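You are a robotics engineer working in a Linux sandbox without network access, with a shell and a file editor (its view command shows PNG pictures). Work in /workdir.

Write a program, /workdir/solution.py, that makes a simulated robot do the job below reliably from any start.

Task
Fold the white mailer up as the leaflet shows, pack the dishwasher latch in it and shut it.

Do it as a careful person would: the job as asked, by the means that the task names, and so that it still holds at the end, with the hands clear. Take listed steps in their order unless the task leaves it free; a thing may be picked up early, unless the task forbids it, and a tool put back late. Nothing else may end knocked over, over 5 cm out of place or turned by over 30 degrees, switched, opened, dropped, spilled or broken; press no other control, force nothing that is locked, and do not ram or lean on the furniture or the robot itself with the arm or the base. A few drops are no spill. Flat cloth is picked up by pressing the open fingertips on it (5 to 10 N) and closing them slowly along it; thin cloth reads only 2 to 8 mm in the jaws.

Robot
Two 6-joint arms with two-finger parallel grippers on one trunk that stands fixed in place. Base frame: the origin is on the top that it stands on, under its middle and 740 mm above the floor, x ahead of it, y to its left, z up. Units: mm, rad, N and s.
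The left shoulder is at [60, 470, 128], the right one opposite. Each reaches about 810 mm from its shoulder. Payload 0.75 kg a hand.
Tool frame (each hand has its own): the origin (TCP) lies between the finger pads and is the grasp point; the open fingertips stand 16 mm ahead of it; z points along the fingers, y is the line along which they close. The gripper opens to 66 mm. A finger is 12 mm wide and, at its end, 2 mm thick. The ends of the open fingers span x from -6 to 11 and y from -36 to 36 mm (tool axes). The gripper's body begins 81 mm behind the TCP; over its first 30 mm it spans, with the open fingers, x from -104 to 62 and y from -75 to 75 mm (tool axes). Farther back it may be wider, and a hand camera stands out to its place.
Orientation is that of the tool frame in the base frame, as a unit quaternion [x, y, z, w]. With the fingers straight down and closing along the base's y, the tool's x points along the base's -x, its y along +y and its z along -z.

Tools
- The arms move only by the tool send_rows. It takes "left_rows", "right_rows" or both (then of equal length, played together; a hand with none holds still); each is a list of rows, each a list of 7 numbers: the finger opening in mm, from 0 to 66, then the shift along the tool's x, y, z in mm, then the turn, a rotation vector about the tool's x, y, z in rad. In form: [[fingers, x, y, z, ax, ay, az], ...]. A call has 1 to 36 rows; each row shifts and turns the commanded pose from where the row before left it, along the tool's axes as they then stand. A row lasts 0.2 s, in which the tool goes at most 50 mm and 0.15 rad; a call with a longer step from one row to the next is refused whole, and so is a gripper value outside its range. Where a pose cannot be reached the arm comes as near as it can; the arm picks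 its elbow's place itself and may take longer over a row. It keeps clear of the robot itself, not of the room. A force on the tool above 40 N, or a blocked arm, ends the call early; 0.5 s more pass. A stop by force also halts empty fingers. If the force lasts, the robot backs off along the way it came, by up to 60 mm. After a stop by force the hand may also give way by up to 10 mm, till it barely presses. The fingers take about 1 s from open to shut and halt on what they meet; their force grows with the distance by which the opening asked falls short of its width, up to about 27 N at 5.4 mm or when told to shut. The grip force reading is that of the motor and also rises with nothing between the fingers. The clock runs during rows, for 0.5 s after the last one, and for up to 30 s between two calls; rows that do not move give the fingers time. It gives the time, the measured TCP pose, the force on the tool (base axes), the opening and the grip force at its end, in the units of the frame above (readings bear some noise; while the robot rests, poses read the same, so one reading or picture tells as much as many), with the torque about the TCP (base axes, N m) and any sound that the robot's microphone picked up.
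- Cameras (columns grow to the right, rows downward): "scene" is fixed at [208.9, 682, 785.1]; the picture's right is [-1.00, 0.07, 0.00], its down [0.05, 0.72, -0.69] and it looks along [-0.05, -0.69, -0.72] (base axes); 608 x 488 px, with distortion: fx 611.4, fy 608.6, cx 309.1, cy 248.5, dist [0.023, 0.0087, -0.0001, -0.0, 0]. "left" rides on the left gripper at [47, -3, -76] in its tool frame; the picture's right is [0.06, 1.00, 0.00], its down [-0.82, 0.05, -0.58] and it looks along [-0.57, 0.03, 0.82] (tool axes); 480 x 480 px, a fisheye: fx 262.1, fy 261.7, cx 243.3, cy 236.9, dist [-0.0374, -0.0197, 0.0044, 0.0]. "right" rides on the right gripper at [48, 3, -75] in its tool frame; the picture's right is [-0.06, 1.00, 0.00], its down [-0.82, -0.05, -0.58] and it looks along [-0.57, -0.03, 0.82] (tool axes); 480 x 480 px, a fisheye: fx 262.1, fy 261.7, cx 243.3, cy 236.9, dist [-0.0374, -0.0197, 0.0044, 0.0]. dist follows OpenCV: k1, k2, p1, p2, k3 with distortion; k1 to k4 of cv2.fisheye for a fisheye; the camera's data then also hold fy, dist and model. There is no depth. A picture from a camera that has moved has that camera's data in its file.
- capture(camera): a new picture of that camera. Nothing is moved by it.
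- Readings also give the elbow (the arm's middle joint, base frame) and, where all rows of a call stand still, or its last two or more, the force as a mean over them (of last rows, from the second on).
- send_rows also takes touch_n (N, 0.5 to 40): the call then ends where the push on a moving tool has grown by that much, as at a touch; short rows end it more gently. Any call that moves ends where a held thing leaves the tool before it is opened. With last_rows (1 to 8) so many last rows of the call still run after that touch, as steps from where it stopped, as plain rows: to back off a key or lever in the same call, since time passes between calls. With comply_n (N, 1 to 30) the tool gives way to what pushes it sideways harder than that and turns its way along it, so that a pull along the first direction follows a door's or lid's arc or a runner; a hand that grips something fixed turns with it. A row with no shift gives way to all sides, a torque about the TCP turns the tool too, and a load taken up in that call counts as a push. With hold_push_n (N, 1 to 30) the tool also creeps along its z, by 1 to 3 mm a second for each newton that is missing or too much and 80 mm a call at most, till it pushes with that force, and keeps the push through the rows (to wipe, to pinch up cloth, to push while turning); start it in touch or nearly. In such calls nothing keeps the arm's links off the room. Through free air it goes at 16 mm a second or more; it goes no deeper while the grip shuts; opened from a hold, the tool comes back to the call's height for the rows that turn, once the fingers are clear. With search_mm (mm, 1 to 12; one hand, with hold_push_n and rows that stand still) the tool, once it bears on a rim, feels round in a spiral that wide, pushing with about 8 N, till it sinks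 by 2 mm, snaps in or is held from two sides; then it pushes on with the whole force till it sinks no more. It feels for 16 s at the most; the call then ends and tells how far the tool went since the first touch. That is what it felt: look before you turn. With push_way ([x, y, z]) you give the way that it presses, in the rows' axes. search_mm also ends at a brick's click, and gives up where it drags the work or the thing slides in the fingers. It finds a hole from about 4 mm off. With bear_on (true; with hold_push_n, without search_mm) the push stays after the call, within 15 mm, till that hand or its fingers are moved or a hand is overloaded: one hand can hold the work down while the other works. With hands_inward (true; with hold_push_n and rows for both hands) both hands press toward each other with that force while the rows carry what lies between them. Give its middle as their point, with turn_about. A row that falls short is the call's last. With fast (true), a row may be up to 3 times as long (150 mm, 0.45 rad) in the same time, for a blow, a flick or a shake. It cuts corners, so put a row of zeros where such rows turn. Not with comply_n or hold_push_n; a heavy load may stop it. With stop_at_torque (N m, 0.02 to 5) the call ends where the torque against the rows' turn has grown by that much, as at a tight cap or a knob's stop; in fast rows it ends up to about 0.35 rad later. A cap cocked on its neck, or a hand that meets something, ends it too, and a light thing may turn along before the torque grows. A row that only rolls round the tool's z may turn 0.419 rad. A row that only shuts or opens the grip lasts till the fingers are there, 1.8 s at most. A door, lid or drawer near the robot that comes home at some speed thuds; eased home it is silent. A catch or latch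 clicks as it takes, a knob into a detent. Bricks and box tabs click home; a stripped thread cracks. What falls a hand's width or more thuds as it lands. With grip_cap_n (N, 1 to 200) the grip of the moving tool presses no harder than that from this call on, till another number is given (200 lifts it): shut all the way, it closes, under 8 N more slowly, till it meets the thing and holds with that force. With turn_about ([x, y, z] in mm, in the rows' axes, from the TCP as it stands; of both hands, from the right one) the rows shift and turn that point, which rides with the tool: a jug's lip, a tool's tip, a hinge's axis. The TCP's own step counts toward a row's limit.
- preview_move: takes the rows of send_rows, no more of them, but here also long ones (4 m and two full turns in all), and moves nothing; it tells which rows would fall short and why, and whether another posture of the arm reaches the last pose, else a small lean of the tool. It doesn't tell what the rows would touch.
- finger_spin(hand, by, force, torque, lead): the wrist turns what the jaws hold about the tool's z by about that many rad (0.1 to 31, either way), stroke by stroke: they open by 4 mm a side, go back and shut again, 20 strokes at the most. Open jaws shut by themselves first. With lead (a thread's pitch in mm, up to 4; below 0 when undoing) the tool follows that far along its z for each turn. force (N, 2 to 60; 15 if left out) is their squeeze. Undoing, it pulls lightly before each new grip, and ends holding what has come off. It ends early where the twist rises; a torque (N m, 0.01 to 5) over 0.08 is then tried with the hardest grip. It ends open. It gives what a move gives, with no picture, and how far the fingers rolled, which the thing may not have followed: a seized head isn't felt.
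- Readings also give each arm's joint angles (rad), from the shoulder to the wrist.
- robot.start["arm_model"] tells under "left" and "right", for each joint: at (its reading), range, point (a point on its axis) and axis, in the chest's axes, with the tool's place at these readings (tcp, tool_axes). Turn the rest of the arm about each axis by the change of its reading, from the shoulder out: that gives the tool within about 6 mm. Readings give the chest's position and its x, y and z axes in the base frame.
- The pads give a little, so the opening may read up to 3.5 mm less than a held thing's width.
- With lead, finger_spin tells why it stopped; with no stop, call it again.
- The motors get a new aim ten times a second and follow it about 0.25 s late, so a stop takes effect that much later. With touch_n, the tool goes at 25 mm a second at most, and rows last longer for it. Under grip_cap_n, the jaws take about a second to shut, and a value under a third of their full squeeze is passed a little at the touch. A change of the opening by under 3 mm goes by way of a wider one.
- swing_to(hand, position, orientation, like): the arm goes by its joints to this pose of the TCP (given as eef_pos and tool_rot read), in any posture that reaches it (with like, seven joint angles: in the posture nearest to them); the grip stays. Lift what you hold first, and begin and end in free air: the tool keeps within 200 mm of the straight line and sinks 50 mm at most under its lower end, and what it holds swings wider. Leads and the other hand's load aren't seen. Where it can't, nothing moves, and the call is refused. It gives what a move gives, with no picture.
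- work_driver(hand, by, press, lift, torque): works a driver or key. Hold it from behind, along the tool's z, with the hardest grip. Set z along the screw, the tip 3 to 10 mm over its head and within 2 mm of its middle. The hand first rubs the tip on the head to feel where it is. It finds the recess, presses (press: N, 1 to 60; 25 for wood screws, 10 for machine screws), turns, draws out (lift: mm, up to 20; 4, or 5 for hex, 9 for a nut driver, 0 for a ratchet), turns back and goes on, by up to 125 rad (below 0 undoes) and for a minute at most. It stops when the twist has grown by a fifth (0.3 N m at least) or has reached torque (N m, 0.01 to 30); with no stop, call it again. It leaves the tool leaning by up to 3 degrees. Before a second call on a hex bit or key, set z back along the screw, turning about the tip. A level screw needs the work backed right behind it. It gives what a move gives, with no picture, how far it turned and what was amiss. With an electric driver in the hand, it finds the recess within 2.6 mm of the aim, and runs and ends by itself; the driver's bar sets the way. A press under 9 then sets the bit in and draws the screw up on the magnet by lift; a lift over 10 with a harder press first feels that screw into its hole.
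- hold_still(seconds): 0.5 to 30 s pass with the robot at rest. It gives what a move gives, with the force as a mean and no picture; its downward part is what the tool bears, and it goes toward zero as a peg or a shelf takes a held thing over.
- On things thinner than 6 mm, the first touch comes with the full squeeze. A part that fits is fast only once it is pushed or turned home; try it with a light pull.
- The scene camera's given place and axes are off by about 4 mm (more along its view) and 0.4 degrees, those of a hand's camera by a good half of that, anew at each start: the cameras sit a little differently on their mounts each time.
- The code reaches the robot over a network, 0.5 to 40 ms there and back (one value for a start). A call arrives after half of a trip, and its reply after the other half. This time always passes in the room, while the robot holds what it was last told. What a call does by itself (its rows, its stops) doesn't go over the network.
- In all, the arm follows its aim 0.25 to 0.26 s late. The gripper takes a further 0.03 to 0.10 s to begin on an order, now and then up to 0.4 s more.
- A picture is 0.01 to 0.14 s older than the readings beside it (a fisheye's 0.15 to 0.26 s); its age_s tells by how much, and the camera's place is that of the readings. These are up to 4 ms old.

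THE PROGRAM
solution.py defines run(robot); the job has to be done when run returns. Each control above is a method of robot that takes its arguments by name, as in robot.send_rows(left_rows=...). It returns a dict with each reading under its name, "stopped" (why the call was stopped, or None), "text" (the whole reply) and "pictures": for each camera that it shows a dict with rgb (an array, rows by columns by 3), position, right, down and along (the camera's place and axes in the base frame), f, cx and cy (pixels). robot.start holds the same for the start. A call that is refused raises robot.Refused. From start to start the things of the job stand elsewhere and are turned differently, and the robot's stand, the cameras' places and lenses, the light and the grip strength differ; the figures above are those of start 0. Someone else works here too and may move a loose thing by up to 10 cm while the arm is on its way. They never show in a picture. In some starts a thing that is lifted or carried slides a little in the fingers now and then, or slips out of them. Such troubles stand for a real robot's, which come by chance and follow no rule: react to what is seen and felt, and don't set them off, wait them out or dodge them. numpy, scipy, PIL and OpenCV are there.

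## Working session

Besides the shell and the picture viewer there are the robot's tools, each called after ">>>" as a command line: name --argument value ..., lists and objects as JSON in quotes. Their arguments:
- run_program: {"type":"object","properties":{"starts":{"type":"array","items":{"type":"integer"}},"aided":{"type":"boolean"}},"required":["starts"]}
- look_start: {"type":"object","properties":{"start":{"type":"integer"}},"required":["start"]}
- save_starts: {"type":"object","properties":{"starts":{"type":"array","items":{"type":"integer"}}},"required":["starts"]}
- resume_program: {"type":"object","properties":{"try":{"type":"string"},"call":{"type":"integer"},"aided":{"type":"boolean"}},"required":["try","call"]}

Start 0 reads:
time_s: 0.0
left_eef_pos: [373.5, 399.0, 248.5]
left_tool_rot: [0.001, 1.0, 0.001, -0.009]
left_ft_force: [-0.6, 0.0, -0.4]
left_wrist_torque: [0.01, 0.02, 0.01]
left_finger_gap: 65.9
left_finger_force: 0.0
left_joint angles: [0.222, -0.113, 0.0, 1.634, 0.002, 1.639, 0.22]
left_elbow: [85.0, 464.1, 432.9]
right_eef_pos: [287.6, 13.0, 206.1]
right_tool_rot: [-0.004, 1.0, -0.005, -0.003]
right_ft_force: [0.3, 0.3, 0.2]
right_wrist_torque: [0.07, -0.01, 0.0]
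right_finger_gap: 65.9
right_finger_force: 0.0
right_joint angles: [1.131, 0.822, 0.0, 0.347, 0.0, 1.984, 1.121]
right_elbow: [171.1, -235.0, 288.9]
chest position: [0.1, 0.0, 128.2]
chest axes: [[1.0, -0.0002, 0.0], [0.0002, 1.0, 0.0], [0.0, 0.0, 1.0]]
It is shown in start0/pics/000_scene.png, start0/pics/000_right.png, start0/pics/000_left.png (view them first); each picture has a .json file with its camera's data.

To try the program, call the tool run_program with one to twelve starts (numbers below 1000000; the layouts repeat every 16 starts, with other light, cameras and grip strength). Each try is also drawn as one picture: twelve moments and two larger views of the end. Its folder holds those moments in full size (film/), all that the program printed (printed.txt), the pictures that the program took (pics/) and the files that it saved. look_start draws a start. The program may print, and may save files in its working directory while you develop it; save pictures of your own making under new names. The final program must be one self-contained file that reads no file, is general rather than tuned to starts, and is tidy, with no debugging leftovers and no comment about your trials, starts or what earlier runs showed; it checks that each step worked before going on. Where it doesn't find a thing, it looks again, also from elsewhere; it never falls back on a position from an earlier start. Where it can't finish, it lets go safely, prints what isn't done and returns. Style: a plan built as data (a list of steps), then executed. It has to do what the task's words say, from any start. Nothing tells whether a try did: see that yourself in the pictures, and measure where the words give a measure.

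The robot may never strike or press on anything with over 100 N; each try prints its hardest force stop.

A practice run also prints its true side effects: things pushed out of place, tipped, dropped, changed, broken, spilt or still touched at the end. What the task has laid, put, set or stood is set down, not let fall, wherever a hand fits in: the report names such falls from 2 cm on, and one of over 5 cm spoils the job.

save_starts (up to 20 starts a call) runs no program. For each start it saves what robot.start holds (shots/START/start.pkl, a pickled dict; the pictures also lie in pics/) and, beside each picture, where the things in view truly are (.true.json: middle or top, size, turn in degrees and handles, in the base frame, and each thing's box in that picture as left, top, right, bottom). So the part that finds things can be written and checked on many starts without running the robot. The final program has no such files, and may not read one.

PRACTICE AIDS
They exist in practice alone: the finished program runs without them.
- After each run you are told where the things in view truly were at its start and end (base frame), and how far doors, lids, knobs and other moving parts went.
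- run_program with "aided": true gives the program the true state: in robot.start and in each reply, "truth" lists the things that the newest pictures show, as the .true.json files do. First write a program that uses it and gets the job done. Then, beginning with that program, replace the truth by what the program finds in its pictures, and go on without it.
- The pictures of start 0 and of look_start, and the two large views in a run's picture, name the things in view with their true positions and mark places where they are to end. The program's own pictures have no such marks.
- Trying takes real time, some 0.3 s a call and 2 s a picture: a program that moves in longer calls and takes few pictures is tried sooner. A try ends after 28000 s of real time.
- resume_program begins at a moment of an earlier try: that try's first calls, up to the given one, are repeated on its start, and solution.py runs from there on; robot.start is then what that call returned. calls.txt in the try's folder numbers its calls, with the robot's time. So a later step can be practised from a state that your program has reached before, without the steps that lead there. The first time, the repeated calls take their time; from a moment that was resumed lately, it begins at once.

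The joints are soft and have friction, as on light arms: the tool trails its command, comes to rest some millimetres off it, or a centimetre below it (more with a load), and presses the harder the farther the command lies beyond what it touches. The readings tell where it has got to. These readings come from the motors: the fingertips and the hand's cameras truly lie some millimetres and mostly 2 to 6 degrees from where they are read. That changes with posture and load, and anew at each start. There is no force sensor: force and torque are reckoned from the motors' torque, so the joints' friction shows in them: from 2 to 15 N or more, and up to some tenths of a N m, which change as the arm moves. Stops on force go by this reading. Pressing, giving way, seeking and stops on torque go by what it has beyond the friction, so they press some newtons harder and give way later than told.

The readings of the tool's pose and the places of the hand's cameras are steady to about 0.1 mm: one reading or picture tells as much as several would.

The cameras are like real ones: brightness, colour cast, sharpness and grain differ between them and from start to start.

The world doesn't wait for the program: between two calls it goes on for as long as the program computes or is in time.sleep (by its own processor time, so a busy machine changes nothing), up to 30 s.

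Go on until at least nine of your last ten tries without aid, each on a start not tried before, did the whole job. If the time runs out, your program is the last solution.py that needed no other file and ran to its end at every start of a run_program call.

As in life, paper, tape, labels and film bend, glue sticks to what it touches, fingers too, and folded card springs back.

```bash
cd /workdir; ls -laR . | head -50; cat start0/pics/*.json
```

```text
.:
total 16
drwxr-xr-x  4 agent agent 4096 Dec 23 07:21 .
drwxr-xr-x 22 root  root  4096 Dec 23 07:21 ..
drwxr-xr-x  2 agent agent 4096 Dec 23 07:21 pics
drwxr-xr-x  3 agent agent 4096 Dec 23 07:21 start0

./pics:
total 8
drwxr-xr-x 2 agent agent 4096 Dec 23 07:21 .
drwxr-xr-x 4 agent agent 4096 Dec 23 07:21 ..

./start0:
total 12
drwxr-xr-x 3 agent agent 4096 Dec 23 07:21 .
drwxr-xr-x 4 agent agent 4096 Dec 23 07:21 ..
drwxr-xr-x 2 agent agent 4096 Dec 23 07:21 pics

./start0/pics:
total 1112
drwxr-xr-x 2 agent agent   4096 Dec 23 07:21 .
drwxr-xr-x 3 agent agent   4096 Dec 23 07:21 ..
-rw-r--r-- 1 agent agent    269 Jan  1  1970 000_left.json
-rw-r--r-- 1 agent agent 387474 Jan  1  1970 000_left.png
-rw-r--r-- 1 agent agent    270 Jan  1  1970 000_right.json
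-rw-r--r-- 1 agent agent 278403 Jan  1  1970 000_right.png
-rw-r--r-- 1 agent agent    270 Jan  1  1970 000_scene.json
-rw-r--r-- 1 agent agent 449247 Jan  1  1970 000_scene.png
{"position": [328.3, 396.2, 324.1], "right": [-0.0574, 0.9983, 0.0031], "down": [0.8264, 0.0458, 0.5614], "along": [0.5603, 0.0349, -0.8276], "f": 262.1, "cx": 243.3, "cy": 236.9, "fy": 261.7, "dist": [-0.0374, -0.0197, 0.0044, 0.0], "model": "fisheye", "age_s": 0.192}{"position": [240.5, 16.8, 281.0], "right": [0.0514, 0.9986, -0.0111], "down": [0.8199, -0.0358, 0.5714], "along": [0.5702, -0.0384, -0.8206], "f": 262.1, "cx": 243.3, "cy": 236.9, "fy": 261.7, "dist": [-0.0374, -0.0197, 0.0044, 0.0], "model": "fisheye", "age_s": 0.224}{"position": [208.9, 682.0, 785.1], "right": [-0.9972, 0.0742, 0.0], "down": [0.0537, 0.7212, -0.6907], "along": [-0.0512, -0.6888, -0.7232], "f": 611.4, "cx": 309.1, "cy": 248.5, "fy": 608.6, "dist": [0.023, 0.0087, -0.0001, -0.0, 0], "model": "radial", "age_s": 0.068}
```

View /workdir/start0/pics/000_scene.png

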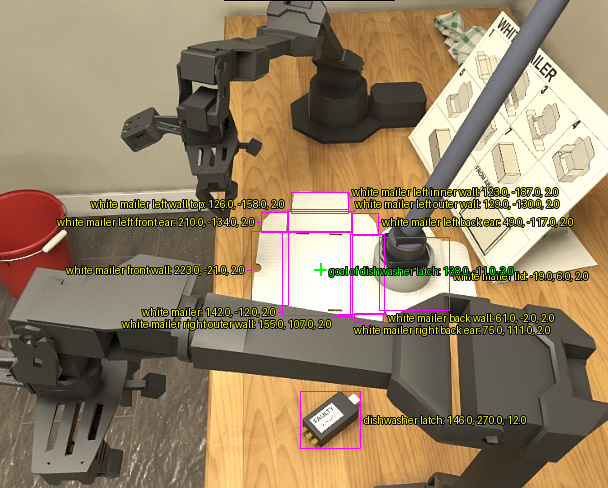

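View /workdir/start0/pics/000_right.png

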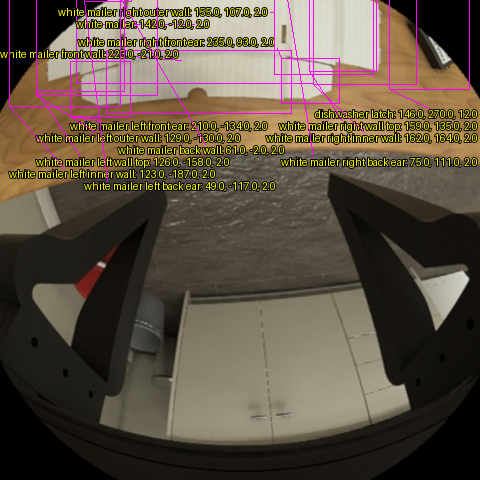

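View /workdir/start0/pics/000_left.png

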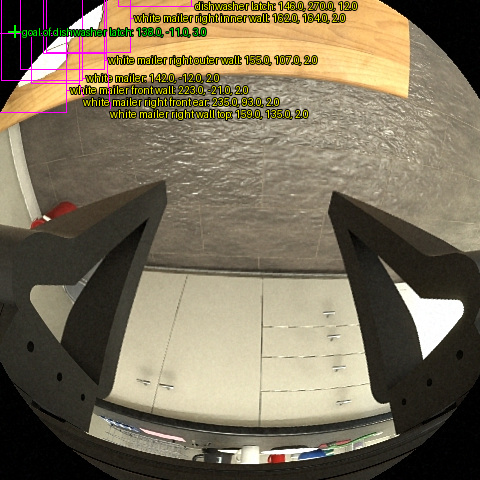

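>>> save_starts --starts '[0,1,2,3,4,5,6,7,8,9,10,11,12,13,14,15]'

```text
shots/0: start.pkl, pics/000_scene.true.json, pics/000_right.true.json, pics/000_left.true.json
shots/1: start.pkl, pics/000_scene.true.json, pics/000_right.true.json, pics/000_left.true.json
shots/2: start.pkl, pics/000_scene.true.json, pics/000_right.true.json, pics/000_left.true.json
shots/3: start.pkl, pics/000_scene.true.json, pics/000_right.true.json, pics/000_left.true.json
shots/4: start.pkl, pics/000_scene.true.json, pics/000_right.true.json, pics/000_left.true.json
shots/5: start.pkl, pics/000_scene.true.json, pics/000_right.true.json, pics/000_left.true.json
shots/6: start.pkl, pics/000_scene.true.json, pics/000_right.true.json, pics/000_left.true.json
shots/7: start.pkl, pics/000_scene.true.json, pics/000_right.true.json, pics/000_left.true.json
shots/8: start.pkl, pics/000_scene.true.json, pics/000_right.true.json, pics/000_left.true.json
shots/9: start.pkl, pics/000_scene.true.json, pics/000_right.true.json, pics/000_left.true.json
shots/10: start.pkl, pics/000_scene.true.json, pics/000_right.true.json, pics/000_left.true.json
shots/11: start.pkl, pics/000_scene.true.json, pics/000_right.true.json, pics/000_left.true.json
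shots/12: start.pkl, pics/000_scene.true.json, pics/000_right.true.json, pics/000_left.true.json
shots/13: start.pkl, pics/000_scene.true.json, pics/000_right.true.json, pics/000_left.true.json
shots/14: start.pkl, pics/000_scene.true.json, pics/000_right.true.json, pics/000_left.true.json
shots/15: start.pkl, pics/000_scene.true.json, pics/000_right.true.json, pics/000_left.true.json
```

```bash
cd /workdir; ls -R shots | head -40; nproc; free -g; python3 -c "import cv2, numpy, scipy; print(cv2.__version__, numpy.__version__, scipy.__version__)"; python3 --version; pip list 2>/dev/null
```

```text
shots:
0
1
10
11
12
13
14
15
2
3
4
5
6
7
8
9

shots/0:
pics
start.pkl

shots/0/pics:
000_left.json
000_left.png
000_left.true.json
000_right.json
000_right.png
000_right.true.json
000_scene.json
000_scene.png
000_scene.true.json

shots/1:
pics
start.pkl

shots/1/pics:
000_left.json
000_left.png
2
               total        used        free      shared  buff/cache   available
Mem:               3           0           3           0           0           3
Swap:              0           0           0
4.12.0 2.3.5 1.16.1
Python 3.13.15
```

```bash
cd /workdir; cat shots/0/pics/000_scene.true.json; echo; python3 -c "
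import pickle
d=pickle.load(open('shots/0/start.pkl','rb'))
for k,v in d.items():
    if k=='pictures':
        for c,p in v.items(): print(c,{a:(b if a!='rgb' else b.shape) for a,b in p.items()})
    else: print(k,repr(v))
"; ls pics; python3 -c "import matplotlib" ; python3 -c "import mujoco"; python3 -c "import torch"; python3 -c "import sklearn"; which gcc g++ cc
```

```text
{"time_s": 0.0, "things": [{"name": "white mailer", "centre": [142.0, -12.0, 2.0], "size": [186.0, 113.0, 3.0], "yaw": 84.0, "tilt": 0, "foot_top_z": [0.0, 3.0], "box": [282, 231, 352, 315]}, {"name": "dishwasher latch", "centre": [146.0, 270.0, 12.0], "size": [93.0, 40.0, 24.0], "yaw": -144.0, "tilt": 0, "foot_top_z": [0.0, 24.0], "box": [300, 391, 360, 448]}, {"name": "white mailer inside", "top": [138.0, -11.0, 3.0], "size": [142.0, 86.0], "yaw": 84.0}, {"name": "white mailer front wall", "centre": [223.0, -21.0, 2.0], "moves": "turns", "axis": [-0.11, -0.99, 0.0], "pivot": [198.0, -18.0, 2.0], "now": 0.0, "shut_open": [90.0, 0.0], "box": [251, 231, 288, 305]}, {"name": "white mailer right front ear", "centre": [235.0, 93.0, 2.0], "handles": [[233.0, 114.0, 2.0]], "moves": "turns", "axis": [0.99, -0.11, 0.0], "pivot": [234.0, 69.0, 2.0], "now": -0.0, "shut_open": [90.0, 0.0]}, {"name": "white mailer right outer wall", "centre": [155.0, 107.0, 2.0], "moves": "turns", "axis": [0.99, -0.11, 0.0], "pivot": [153.0, 81.0, 2.0], "now": -0.0, "shut_open": [90.0, 0.0], "box": [338, 314, 352, 316]}, {"name": "white mailer left front ear", "centre": [210.0, -134.0, 2.0], "handles": [[204.0, -154.0, 2.0]], "moves": "turns", "axis": [-0.99, 0.11, 0.0], "pivot": [215.0, -110.0, 2.0], "now": -0.0, "shut_open": [90.0, 0.0], "box": [261, 212, 288, 232]}, {"name": "white mailer right wall top", "centre": [159.0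, 135.0, 2.0], "moves": "turns", "axis": [0.99, -0.11, 0.0], "pivot": [158.0, 132.0, 2.0], "now": 0.0, "shut_open": [90.0, 0.0]}, {"name": "white mailer right inner wall", "centre": [162.0, 164.0, 2.0], "handles": [[164.0, 181.0, 2.0]], "moves": "turns", "axis": [0.99, -0.11, 0.0], "pivot": [159.0, 139.0, 2.0], "now": 0.0, "shut_open": [90.0, 0.0]}, {"name": "white mailer left outer wall", "centre": [129.0, -130.0, 2.0], "moves": "turns", "axis": [-0.99, 0.11, 0.0], "pivot": [132.0, -104.0, 2.0], "now": -0.0, "shut_open": [90.0, 0.0], "box": [287, 211, 351, 232]}, {"name": "white mailer back wall", "centre": [61.0, -2.0, 2.0], "moves": "turns", "axis": [0.11, 0.99, 0.0], "pivot": [86.0, -5.0, 2.0], "now": -0.0, "shut_open": [90.0, 0.0], "box": [350, 234, 384, 314]}, {"name": "white mailer right back ear", "centre": [75.0, 111.0, 2.0], "handles": [[81.0, 130.0, 2.0]], "moves": "turns", "axis": [0.99, -0.11, 0.0], "pivot": [70.0, 87.0, 2.0], "now": 0.0, "shut_open": [90.0, 0.0], "box": [354, 313, 383, 321]}, {"name": "white mailer left wall top", "centre": [126.0, -158.0, 2.0], "moves": "turns", "axis": [-0.99, 0.11, 0.0], "pivot": [126.0, -155.0, 2.0], "now": 0.0, "shut_open": [90.0, 0.0], "box": [291, 209, 348, 213]}, {"name": "white mailer left inner wall", "centre": [123.0, -187.0, 2.0], "handles": [[121.0, -204.0, 2.0]], "moves": "turns", "axis": [-0.99, 0.11, 0.0], "pivot": [126.0, -162.0, 2.0], "now": 0.0, "shut_open": [90.0, 0.0], "box": [291, 192, 348, 211]}, {"name": "white mailer left back ear", "centre": [49.0, -117.0, 2.0], "handles": [[51.0, -137.0, 2.0]], "moves": "turns", "axis": [-0.99, 0.11, 0.0], "pivot": [50.0, -92.0, 2.0], "now": 0.0, "shut_open": [90.0, 0.0], "box": [352, 213, 378, 235]}, {"name": "white mailer lid", "centre": [-19.0, 6.0, 2.0], "moves":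 "turns", "axis": [0.11, 0.99, 0.0], "pivot": [35.0, 0.0, 2.0], "now": -0.0, "shut_open": [90.0, 0.0], "box": [379, 237, 449, 310]}]}
stopped None
text 'time_s: 0.0\nleft_eef_pos: [373.5, 399.0, 248.5]\nleft_tool_rot: [0.001, 1.0, 0.001, -0.009]\nleft_ft_force: [-0.6, 0.0, -0.4]\nleft_wrist_torque: [0.01, 0.02, 0.01]\nleft_finger_gap: 65.9\nleft_finger_force: 0.0\nleft_joint angles: [0.222, -0.113, 0.0, 1.634, 0.002, 1.639, 0.22]\nleft_elbow: [85.0, 464.1, 432.9]\nright_eef_pos: [287.6, 13.0, 206.1]\nright_tool_rot: [-0.004, 1.0, -0.005, -0.003]\nright_ft_force: [0.3, 0.3, 0.2]\nright_wrist_torque: [0.07, -0.01, 0.0]\nright_finger_gap: 65.9\nright_finger_force: 0.0\nright_joint angles: [1.131, 0.822, 0.0, 0.347, 0.0, 1.984, 1.121]\nright_elbow: [171.1, -235.0, 288.9]\nchest position: [0.1, 0.0, 128.2]\nchest axes: [[1.0, -0.0002, 0.0], [0.0002, 1.0, 0.0], [0.0, 0.0, 1.0]]'
time_s 0.0
left_eef_pos [373.5, 399.0, 248.5]
left_tool_rot [0.001, 1.0, 0.001, -0.009]
left_ft_force [-0.6, 0.0, -0.4]
left_wrist_torque [0.01, 0.02, 0.01]
left_finger_gap 65.9
left_finger_force 0.0
left_joint angles [0.222, -0.113, 0.0, 1.634, 0.002, 1.639, 0.22]
left_elbow [85.0, 464.1, 432.9]
right_eef_pos [287.6, 13.0, 206.1]
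right_tool_rot [-0.004, 1.0, -0.005, -0.003]
right_ft_force [0.3, 0.3, 0.2]
right_wrist_torque [0.07, -0.01, 0.0]
right_finger_gap 65.9
right_finger_force 0.0
right_joint angles [1.131, 0.822, 0.0, 0.347, 0.0, 1.984, 1.121]
right_elbow [171.1, -235.0, 288.9]
chest position [0.1, 0.0, 128.2]
chest axes [[1.0, -0.0002, 0.0], [0.0002, 1.0, 0.0], [0.0, 0.0, 1.0]]
scene {'position': array([208.9, 682. , 785.1]), 'right': array([-0.9972,  0.0742,  0.    ]), 'down': array([ 0.0537,  0.7212, -0.6907]), 'along': array([-0.0512, -0.6888, -0.7232]), 'f': 611.4, 'cx': 309.1, 'cy': 248.5, 'fy': 608.6, 'dist': array([ 0.023 ,  0.0087, -0.0001, -0.    ,  0.    ]), 'model': 'radial', 'age_s': 0.068, 'rgb': (488, 608, 3)}
right {'position': array([240.5,  16.8, 281. ]), 'right': array([ 0.0514,  0.9986, -0.0111]), 'down': array([ 0.8199, -0.0358,  0.5714]), 'along': array([ 0.5702, -0.0384, -0.8206]), 'f': 262.1, 'cx': 243.3, 'cy': 236.9, 'fy': 261.7, 'dist': array([-0.0374, -0.0197,  0.0044,  0.    ]), 'model': 'fisheye', 'age_s': 0.224, 'rgb': (480, 480, 3)}
left {'position': array([328.3, 396.2, 324.1]), 'right': array([-0.0574,  0.9983,  0.0031]), 'down': array([0.8264, 0.0458, 0.5614]), 'along': array([ 0.5603,  0.0349, -0.8276]), 'f': 262.1, 'cx': 243.3, 'cy': 236.9, 'fy': 261.7, 'dist': array([-0.0374, -0.0197,  0.0044,  0.    ]), 'model': 'fisheye', 'age_s': 0.192, 'rgb': (480, 480, 3)}
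arm_model {'left': {'at': [0.22148, -0.1131, 0.0, 1.63276, 0.00192, 1.63939, 0.21921], 'range': [[-3.05433, 3.05433], [-1.81514, 1.22173], [0.0, 0.0], [0.03491, 3.10669], [-3.05433, 3.05433], [-1.8326, 2.19911], [-3.05433, 3.05433]], 'point': [[60.0, 470.0, -48.0], [60.0, 470.0, 0.0], [60.0, 470.0, 0.0], [84.7, 464.4, 304.8], [279.6, 420.6, 315.1], [377.0, 398.6, 320.2], [375.1, 398.8, 215.4]], 'axis': [[0.0, 0.0, -1.0], [0.2197, 0.9756, 0.0], [0.0, 0.0, 0.0], [0.2197, 0.9756, 0.0], [-0.9743, 0.2194, -0.0511], [0.2198, 0.9755, -0.002], [0.0175, -0.0019, 0.9998]], 'slides': [False, False, False, False, False, False, False], 'tcp': [373.6, 399.0, 120.5], 'tool_axes': [[-0.9999, 0.0015, 0.0167], [0.0016, 1.0, 0.0019], [-0.0167, 0.0019, -0.9999]]}, 'right': {'at': [1.13097, 0.8217, 0.0, 0.34784, 0.0, 1.98444, 1.12102], 'range': [[-3.05433, 3.05433], [-1.81514, 1.22173], [0.0, 0.0], [0.03491, 3.10669], [-3.05433, 3.05433], [-1.8326, 2.19911], [-3.05433, 3.05433]], 'point': [[60.0, -470.0, -48.0], [60.0, -470.0, 0.0], [60.0, -470.0, 0.0], [170.8, -234.5, 160.7], [249.2, -67.9, 238.8], [288.4, 15.4, 277.9], [287.8, 14.2, 173.1]], 'axis': [[0.0, 0.0, 1.0], [-0.9048, 0.4258, 0.0], [0.0, 0.0, 0.0], [-0.9048, 0.4258, 0.0], [0.392, 0.833, 0.3905], [-0.9048, 0.4258, 0.0], [-0.0054, -0.0113, -0.9999]], 'slides': [False, False, False, False, False, False, False], 'tcp': [287.4, 13.1, 78.1], 'tool_axes': [[-0.9999, -0.0091, 0.0047], [-0.0091, 0.9999, -0.0113], [-0.0046, -0.0113, -0.9999]]}}Traceback (most recent call last):
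  File "<string>", line 1, in <module>
    import matplotlib
ModuleNotFoundError: No module named 'matplotlib'
Traceback (most recent call last):
  File "<string>", line 1, in <module>
    import torch
ModuleNotFoundError: No module named 'torch'
Traceback (most recent call last):
  File "<string>", line 1, in <module>
    import sklearn
ModuleNotFoundError: No module named 'sklearn'
which: no gcc in (/usr/local/sbin:/usr/local/bin:/usr/sbin:/usr/bin:/sbin:/bin)
which: no g++ in (/usr/local/sbin:/usr/local/bin:/usr/sbin:/usr/bin:/sbin:/bin)
which: no cc in (/usr/local/sbin:/usr/local/bin:/usr/sbin:/usr/bin:/sbin:/bin)
```

```bash
cd /workdir; mkdir -p tmp; python3 -c "
import cv2,numpy as np
for g in range(4):
    ims=[cv2.imread(f'shots/{i}/pics/000_scene.png') for i in range(4*g,4*g+4)]
    print([i.shape for i in ims])
    ims=[cv2.resize(i,(760,610),interpolation=cv2.INTER_CUBIC) for i in ims]
    cv2.imwrite(f'tmp/m{g}.png',np.vstack([np.hstack(ims[:2]),np.hstack(ims[2:])]))
"
```

```text
[(488, 608, 3), (488, 608, 3), (488, 608, 3), (488, 608, 3)]
[(488, 608, 3), (488, 608, 3), (488, 608, 3), (488, 608, 3)]
[(488, 608, 3), (488, 608, 3), (488, 608, 3), (488, 608, 3)]
[(488, 608, 3), (488, 608, 3), (488, 608, 3), (488, 608, 3)]
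```

View /workdir/tmp/m0.png

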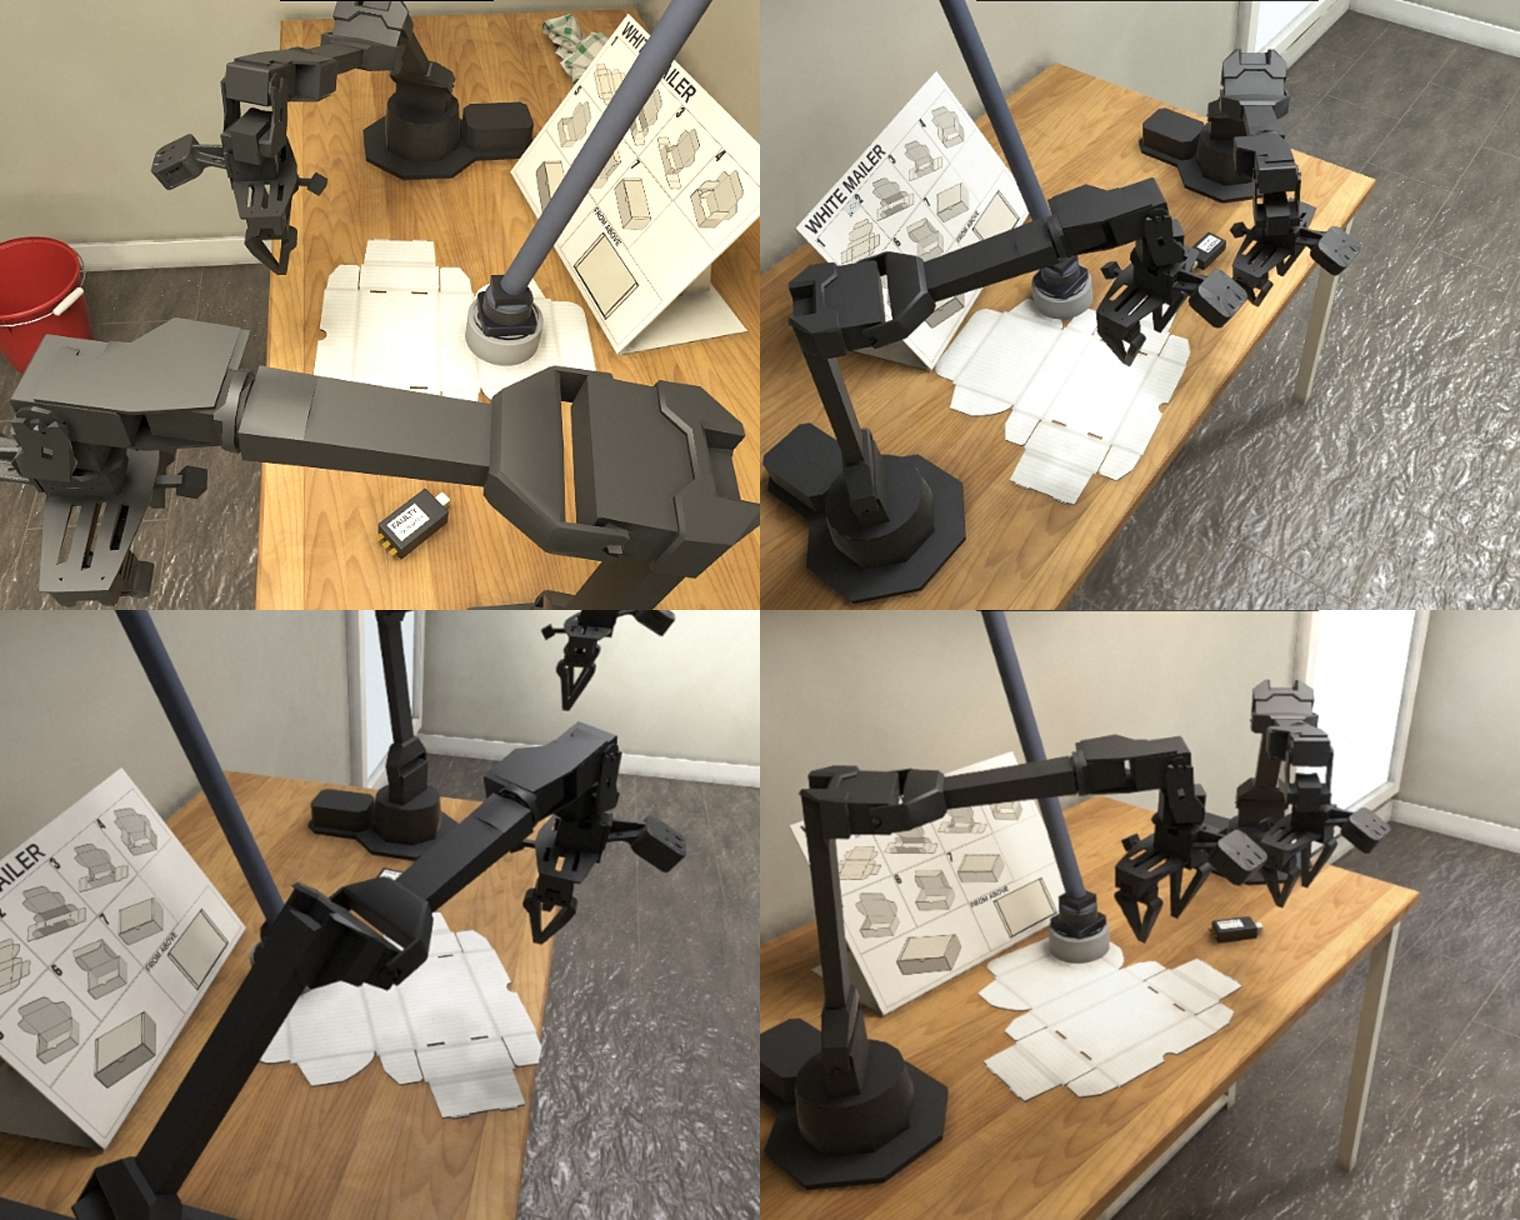

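View /workdir/tmp/m1.png

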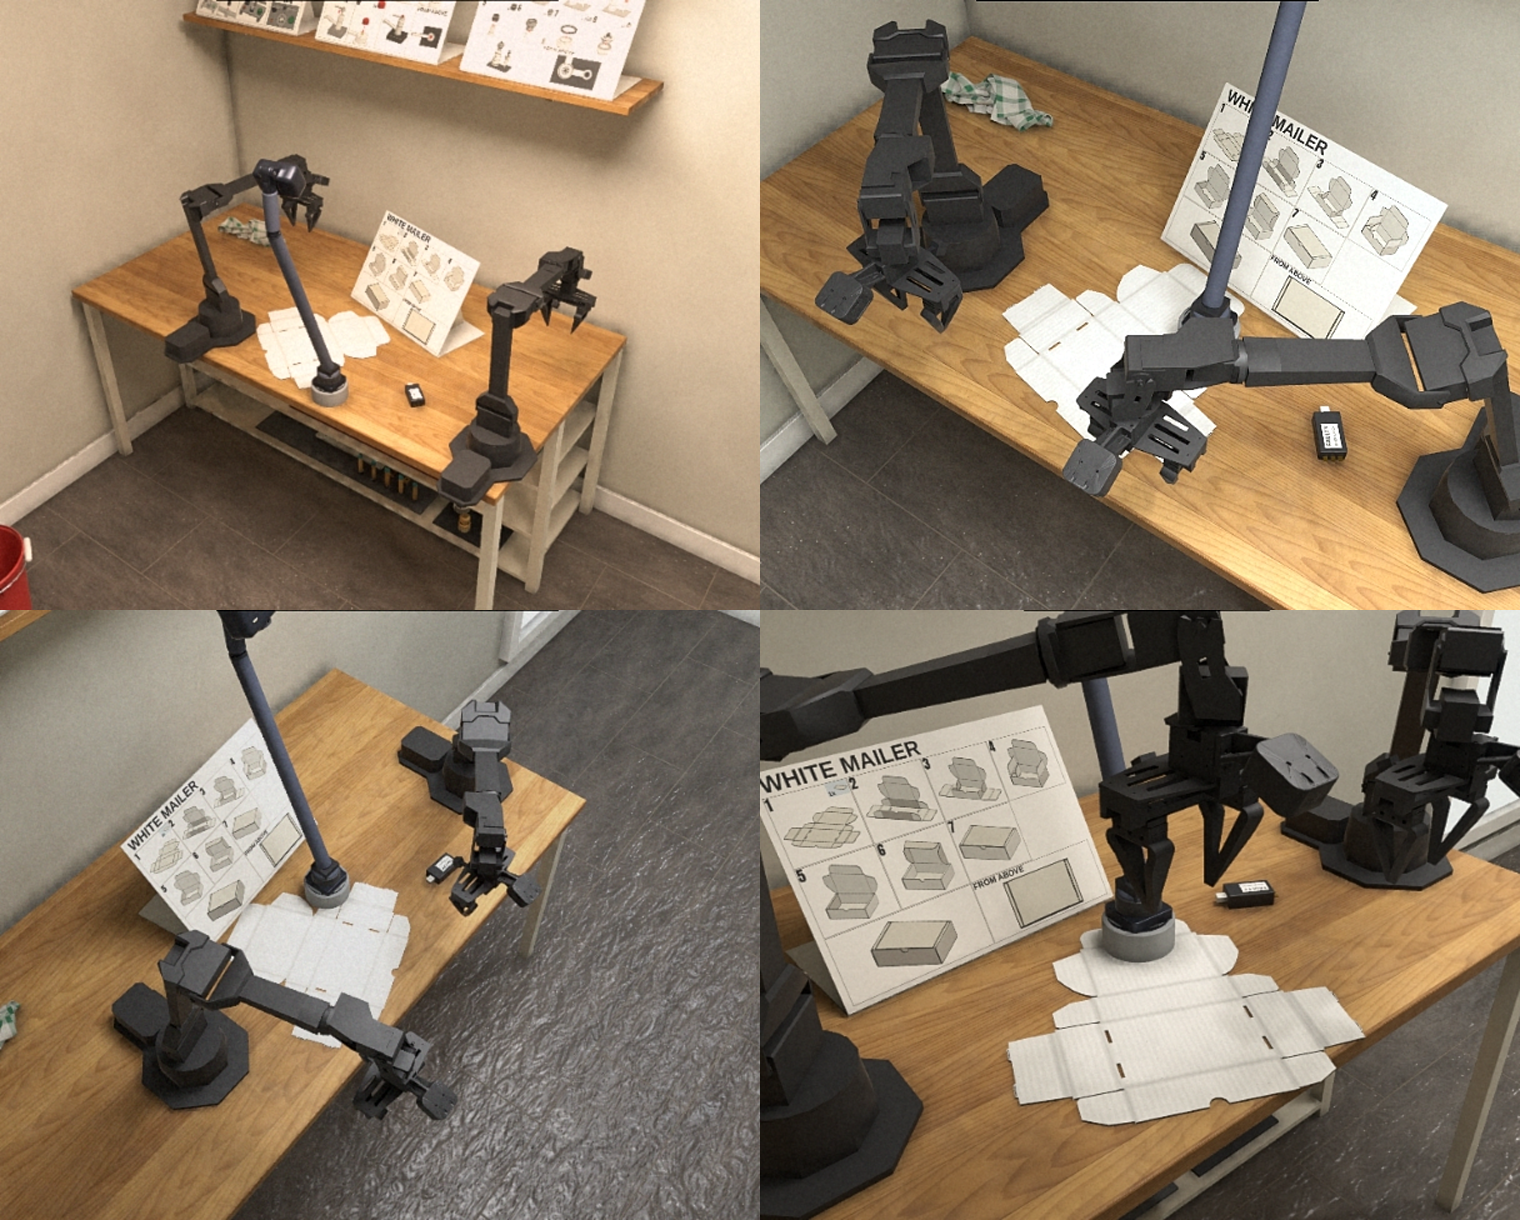

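View /workdir/tmp/m2.png

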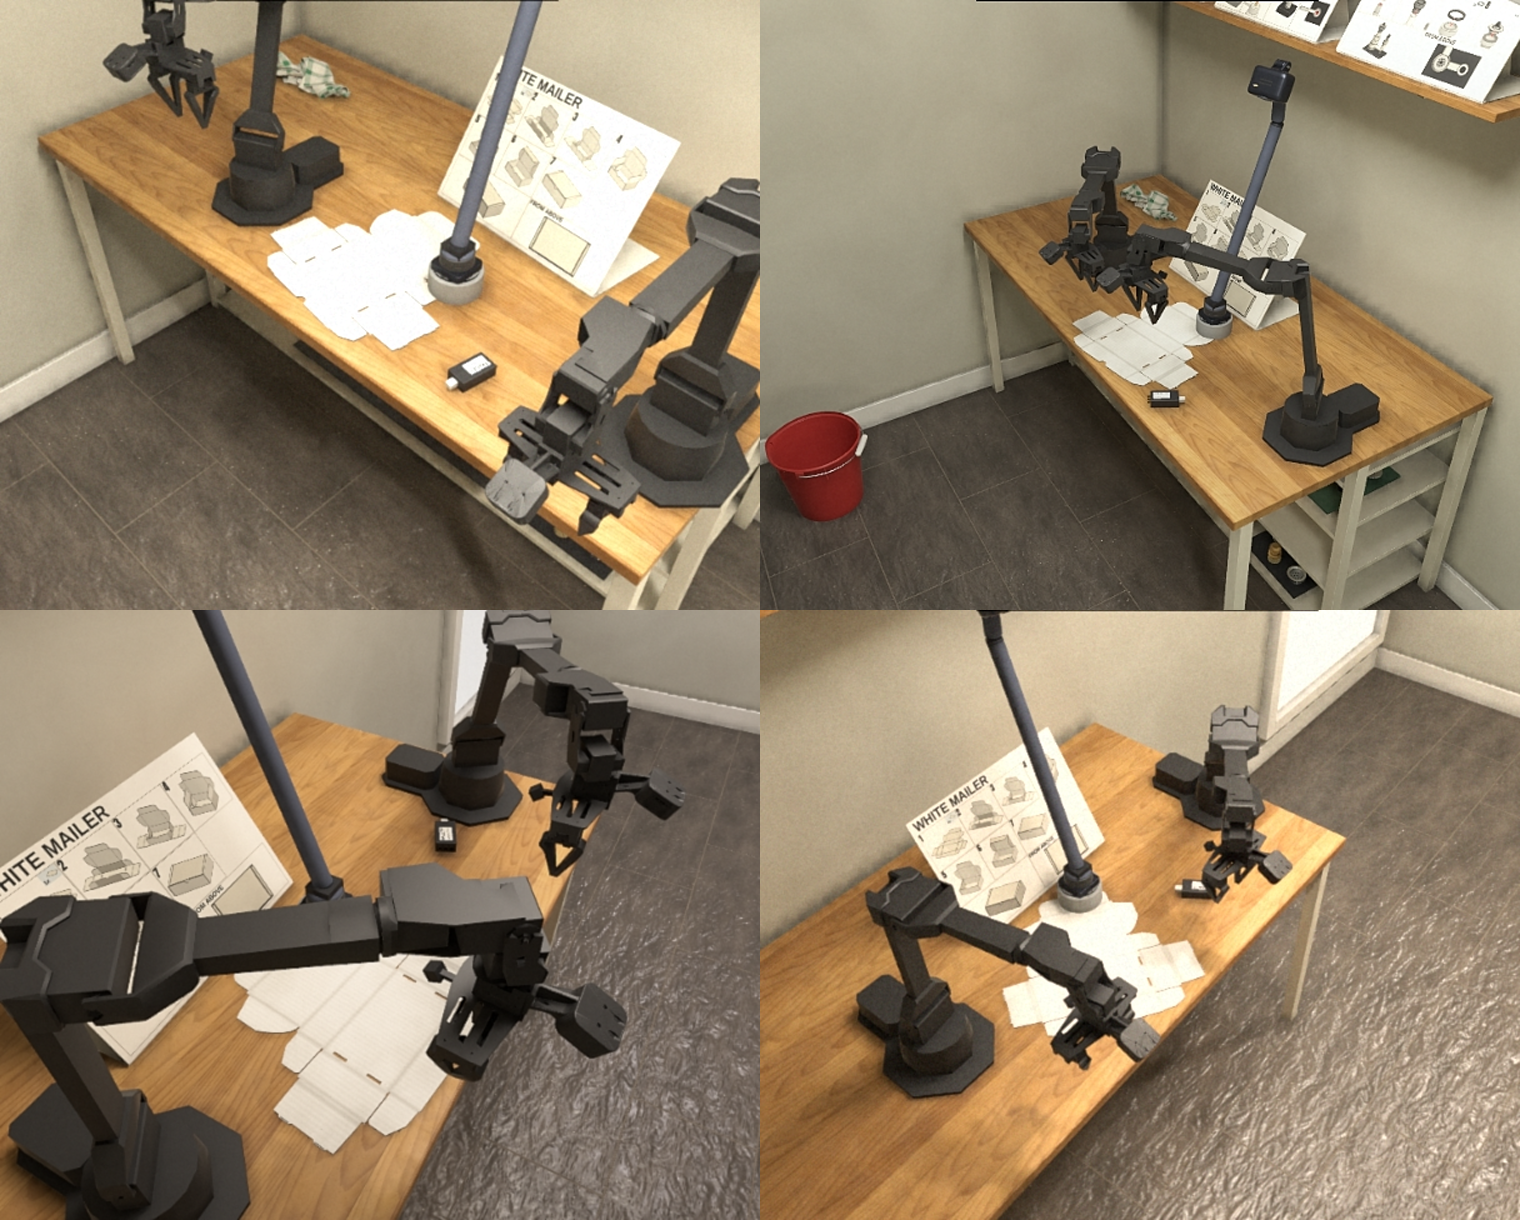

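View /workdir/tmp/m3.png

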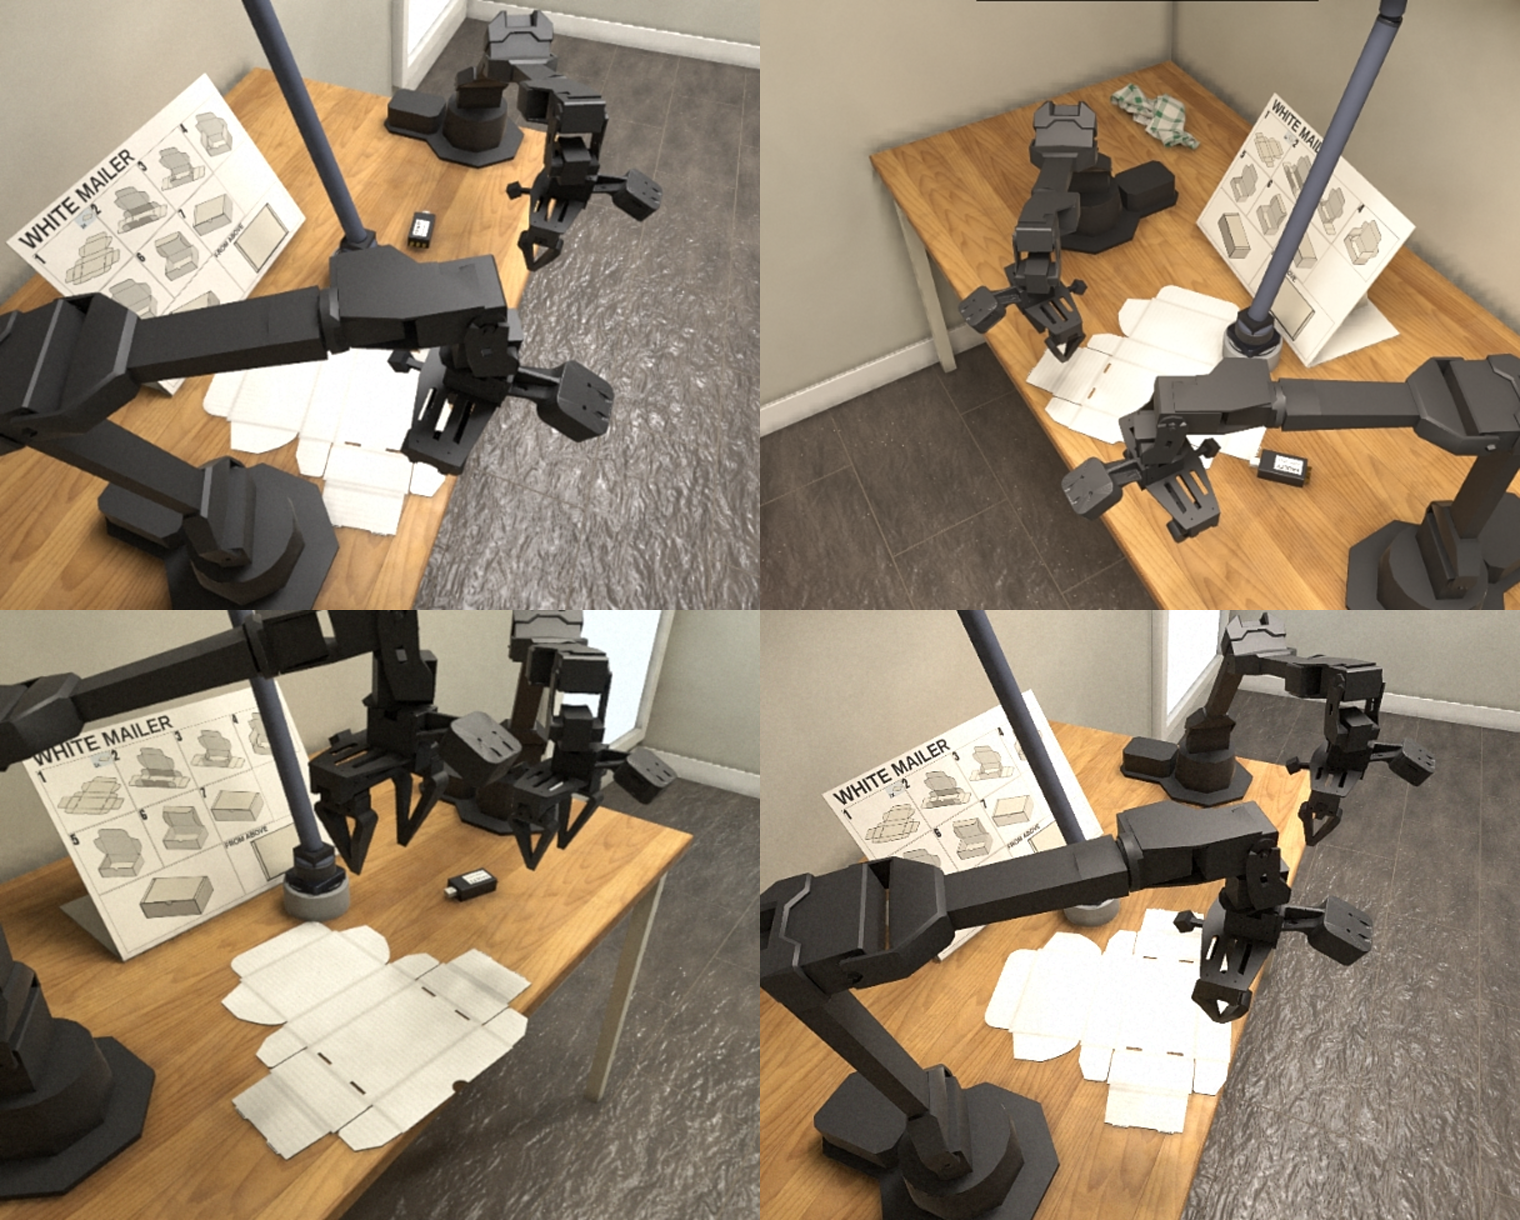

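```bash
cd /workdir; python3 -c "
import json,pickle,numpy as np
for i in range(16):
    T={}
    for c in ['scene','left','right']:
        for t in json.load(open(f'shots/{i}/pics/000_{c}.true.json'))['things']: T[t['name']]=t
    d=pickle.load(open(f'shots/{i}/start.pkl','rb'))
    m=T['white mailer']; l=T.get('dishwasher latch',{})
    fw=T['white mailer front wall']
    print(i,m['centre'],m['size'],m['yaw'],'front',fw['centre'],'| latch',l.get('centre'),l.get('size'),l.get('yaw'),'| sh',d['arm_model']['left']['point'][1],d['arm_model']['right']['point'][1],d['chest position'],'cam',d['pictures']['scene']['position'],d['pictures']['scene']['f'],d['pictures']['scene']['rgb'].shape, d['pictures']['left']['f'],d['pictures']['left']['model'],len(T))
"
python3 -c "
import cv2
im=cv2.imread('/workdir/shots/7/pics/000_scene.png')
cv2.imwrite('/workdir/tmp/leaf.png',cv2.resize(im[60:330,0:300],None,fx=5,fy=5,interpolation=cv2.INTER_CUBIC))
"
```

```text
0 [142.0, -12.0, 2.0] [186.0, 113.0, 3.0] 84.0 front [223.0, -21.0, 2.0] | latch [146.0, 270.0, 12.0] [93.0, 40.0, 24.0] -144.0 | sh [60.0, 470.0, 0.0] [60.0, -470.0, 0.0] [0.1, 0.0, 128.2] cam [208.9 682.  785.1] 611.4 (488, 608, 3) 262.1 fisheye 16
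1 [165.0, -120.0, 2.0] [186.0, 113.0, 3.0] 101.0 front [246.0, -105.0, 2.0] | latch [149.0, 223.0, 12.0] [93.0, 40.0, 24.0] -95.0 | sh [60.0, 470.0, 0.0] [60.0, -470.0, 0.0] [0.2, -0.1, 128.0] cam [ 651.9 -719.2 1024.6] 656.4 (488, 608, 3) 262.1 fisheye 16
2 [227.0, 16.0, 2.0] [186.0, 113.0, 3.0] 117.0 front [300.0, 52.0, 2.0] | latch [97.0, 273.0, 12.0] [93.0, 40.0, 24.0] -6.0 | sh [60.0, 470.0, 0.0] [60.0, -470.0, 0.0] [0.1, -0.0, 128.0] cam [ 343.2 -678.9  655.1] 541.1 (488, 608, 3) 262.1 fisheye 16
3 [184.0, -114.0, 2.0] [186.0, 113.0, 3.0] 78.0 front [264.0, -130.0, 2.0] | latch [182.0, 199.0, 12.0] [93.0, 40.0, 24.0] 51.0 | sh [60.0, 470.0, 0.0] [60.0, -470.0, 0.0] [-0.1, -0.1, 127.9] cam [ 794.8 -852.5  733.3] 656.4 (488, 608, 3) 262.1 fisheye 16
4 [128.0, 219.0, 2.0] [186.0, 113.0, 3.0] -125.0 front [62.0, 266.0, 2.0] | latch [124.0, -192.0, 12.0] [93.0, 40.0, 24.0] 49.0 | sh [60.0, 470.0, 0.0] [60.0, -470.0, 0.0] [-0.0, 0.0, 128.0] cam [-1309.6 -1127.8  1423.5] 656.4 (488, 608, 3) 262.1 fisheye 14
5 [137.0, -112.0, 2.0] [186.0, 113.0, 3.0] 77.0 front [217.0, -130.0, 2.0] | latch [57.0, 242.0, 12.0] [93.0, 40.0, 24.0] -146.0 | sh [60.0, 470.0, 0.0] [60.0, -470.0, 0.0] [-0.0, -0.2, 127.8] cam [ 743.1  368.1 1073.4] 656.4 (488, 608, 3) 262.1 fisheye 16
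6 [151.0, -111.0, 2.0] [186.0, 113.0, 3.0] 111.0 front [228.0, -83.0, 2.0] | latch [170.0, 201.0, 12.0] [93.0, 40.0, 24.0] -95.0 | sh [60.0, 470.0, 0.0] [60.0, -470.0, 0.0] [0.0, 0.0, 128.2] cam [ 769.  -771.4 1500.1] 656.4 (488, 608, 3) 262.1 fisheye 15
7 [196.0, -85.0, 2.0] [186.0, 113.0, 3.0] 66.0 front [271.0, -118.0, 2.0] | latch [11.0, 198.0, 12.0] [93.0, 40.0, 24.0] -119.0 | sh [60.0, 470.0, 0.0] [60.0, -470.0, 0.0] [0.1, -0.0, 127.8] cam [ 702.8 -554.9  582.2] 618.2 (488, 608, 3) 262.1 fisheye 16
8 [117.0, -155.0, 2.0] [186.0, 113.0, 3.0] 81.0 front [198.0, -168.0, 2.0] | latch [155.0, 166.0, 12.0] [93.0, 40.0, 24.0] -10.0 | sh [60.0, 470.0, 0.0] [60.0, -470.0, 0.0] [0.1, -0.0, 128.2] cam [908.5 703.2 979.4] 656.4 (488, 608, 3) 262.1 fisheye 11
9 [239.0, -42.0, 2.0] [186.0, 113.0, 3.0] 101.0 front [319.0, -26.0, 2.0] | latch [283.0, 200.0, 12.0] [93.0, 40.0, 24.0] 150.0 | sh [60.0, 470.0, 0.0] [60.0, -470.0, 0.0] [0.1, 0.2, 128.0] cam [1133.  1512.8 1318. ] 656.4 (488, 608, 3) 262.1 fisheye 16
10 [192.0, -127.0, 2.0] [186.0, 113.0, 3.0] 83.0 front [273.0, -137.0, 2.0] | latch [75.0, 308.0, 12.0] [93.0, 40.0, 24.0] 117.0 | sh [60.0, 470.0, 0.0] [60.0, -470.0, 0.0] [0.1, 0.2, 128.1] cam [ 431.9 -586.1  761.2] 492.6 (488, 608, 3) 262.1 fisheye 16
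11 [200.0, -152.0, 2.0] [186.0, 113.0, 3.0] 57.0 front [269.0, -196.0, 2.0] | latch [194.0, 173.0, 12.0] [93.0, 40.0, 24.0] -146.0 | sh [60.0, 470.0, 0.0] [60.0, -470.0, 0.0] [-0.1, -0.1, 128.1] cam [ 917.6 -914.4 1320. ] 656.4 (488, 608, 3) 262.1 fisheye 16
12 [130.0, -202.0, 2.0] [186.0, 113.0, 3.0] 102.0 front [210.0, -185.0, 2.0] | latch [60.0, 148.0, 12.0] [93.0, 40.0, 24.0] 100.0 | sh [60.0, 470.0, 0.0] [60.0, -470.0, 0.0] [0.1, -0.1, 128.0] cam [ 304.8 -626.9  777.9] 473.1 (488, 608, 3) 262.1 fisheye 16
13 [202.0, -15.0, 2.0] [186.0, 113.0, 3.0] 125.0 front [269.0, 31.0, 2.0] | latch [105.0, 213.0, 12.0] [93.0, 40.0, 24.0] -47.0 | sh [60.0, 470.0, 0.0] [60.0, -470.0, 0.0] [-0.0, -0.3, 128.0] cam [ 638.2  699.3 1073.8] 656.4 (488, 608, 3) 262.1 fisheye 16
14 [275.0, -146.0, 2.0] [186.0, 113.0, 3.0] 82.0 front [356.0, -157.0, 2.0] | latch [162.0, 182.0, 12.0] [93.0, 40.0, 24.0] -111.0 | sh [60.0, 470.0, 0.0] [60.0, -470.0, 0.0] [0.0, -0.0, 128.1] cam [ 643.6 -611.8  605.8] 549.0 (488, 608, 3) 262.1 fisheye 16
15 [192.0, -152.0, 2.0] [186.0, 113.0, 3.0] 104.0 front [271.0, -132.0, 2.0] | latch [102.0, 274.0, 12.0] [93.0, 40.0, 24.0] 56.0 | sh [60.0, 470.0, 0.0] [60.0, -470.0, 0.0] [0.1, -0.1, 128.0] cam [ 376.4 -641.4  725.3] 460.8 (488, 608, 3) 262.1 fisheye 16
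```

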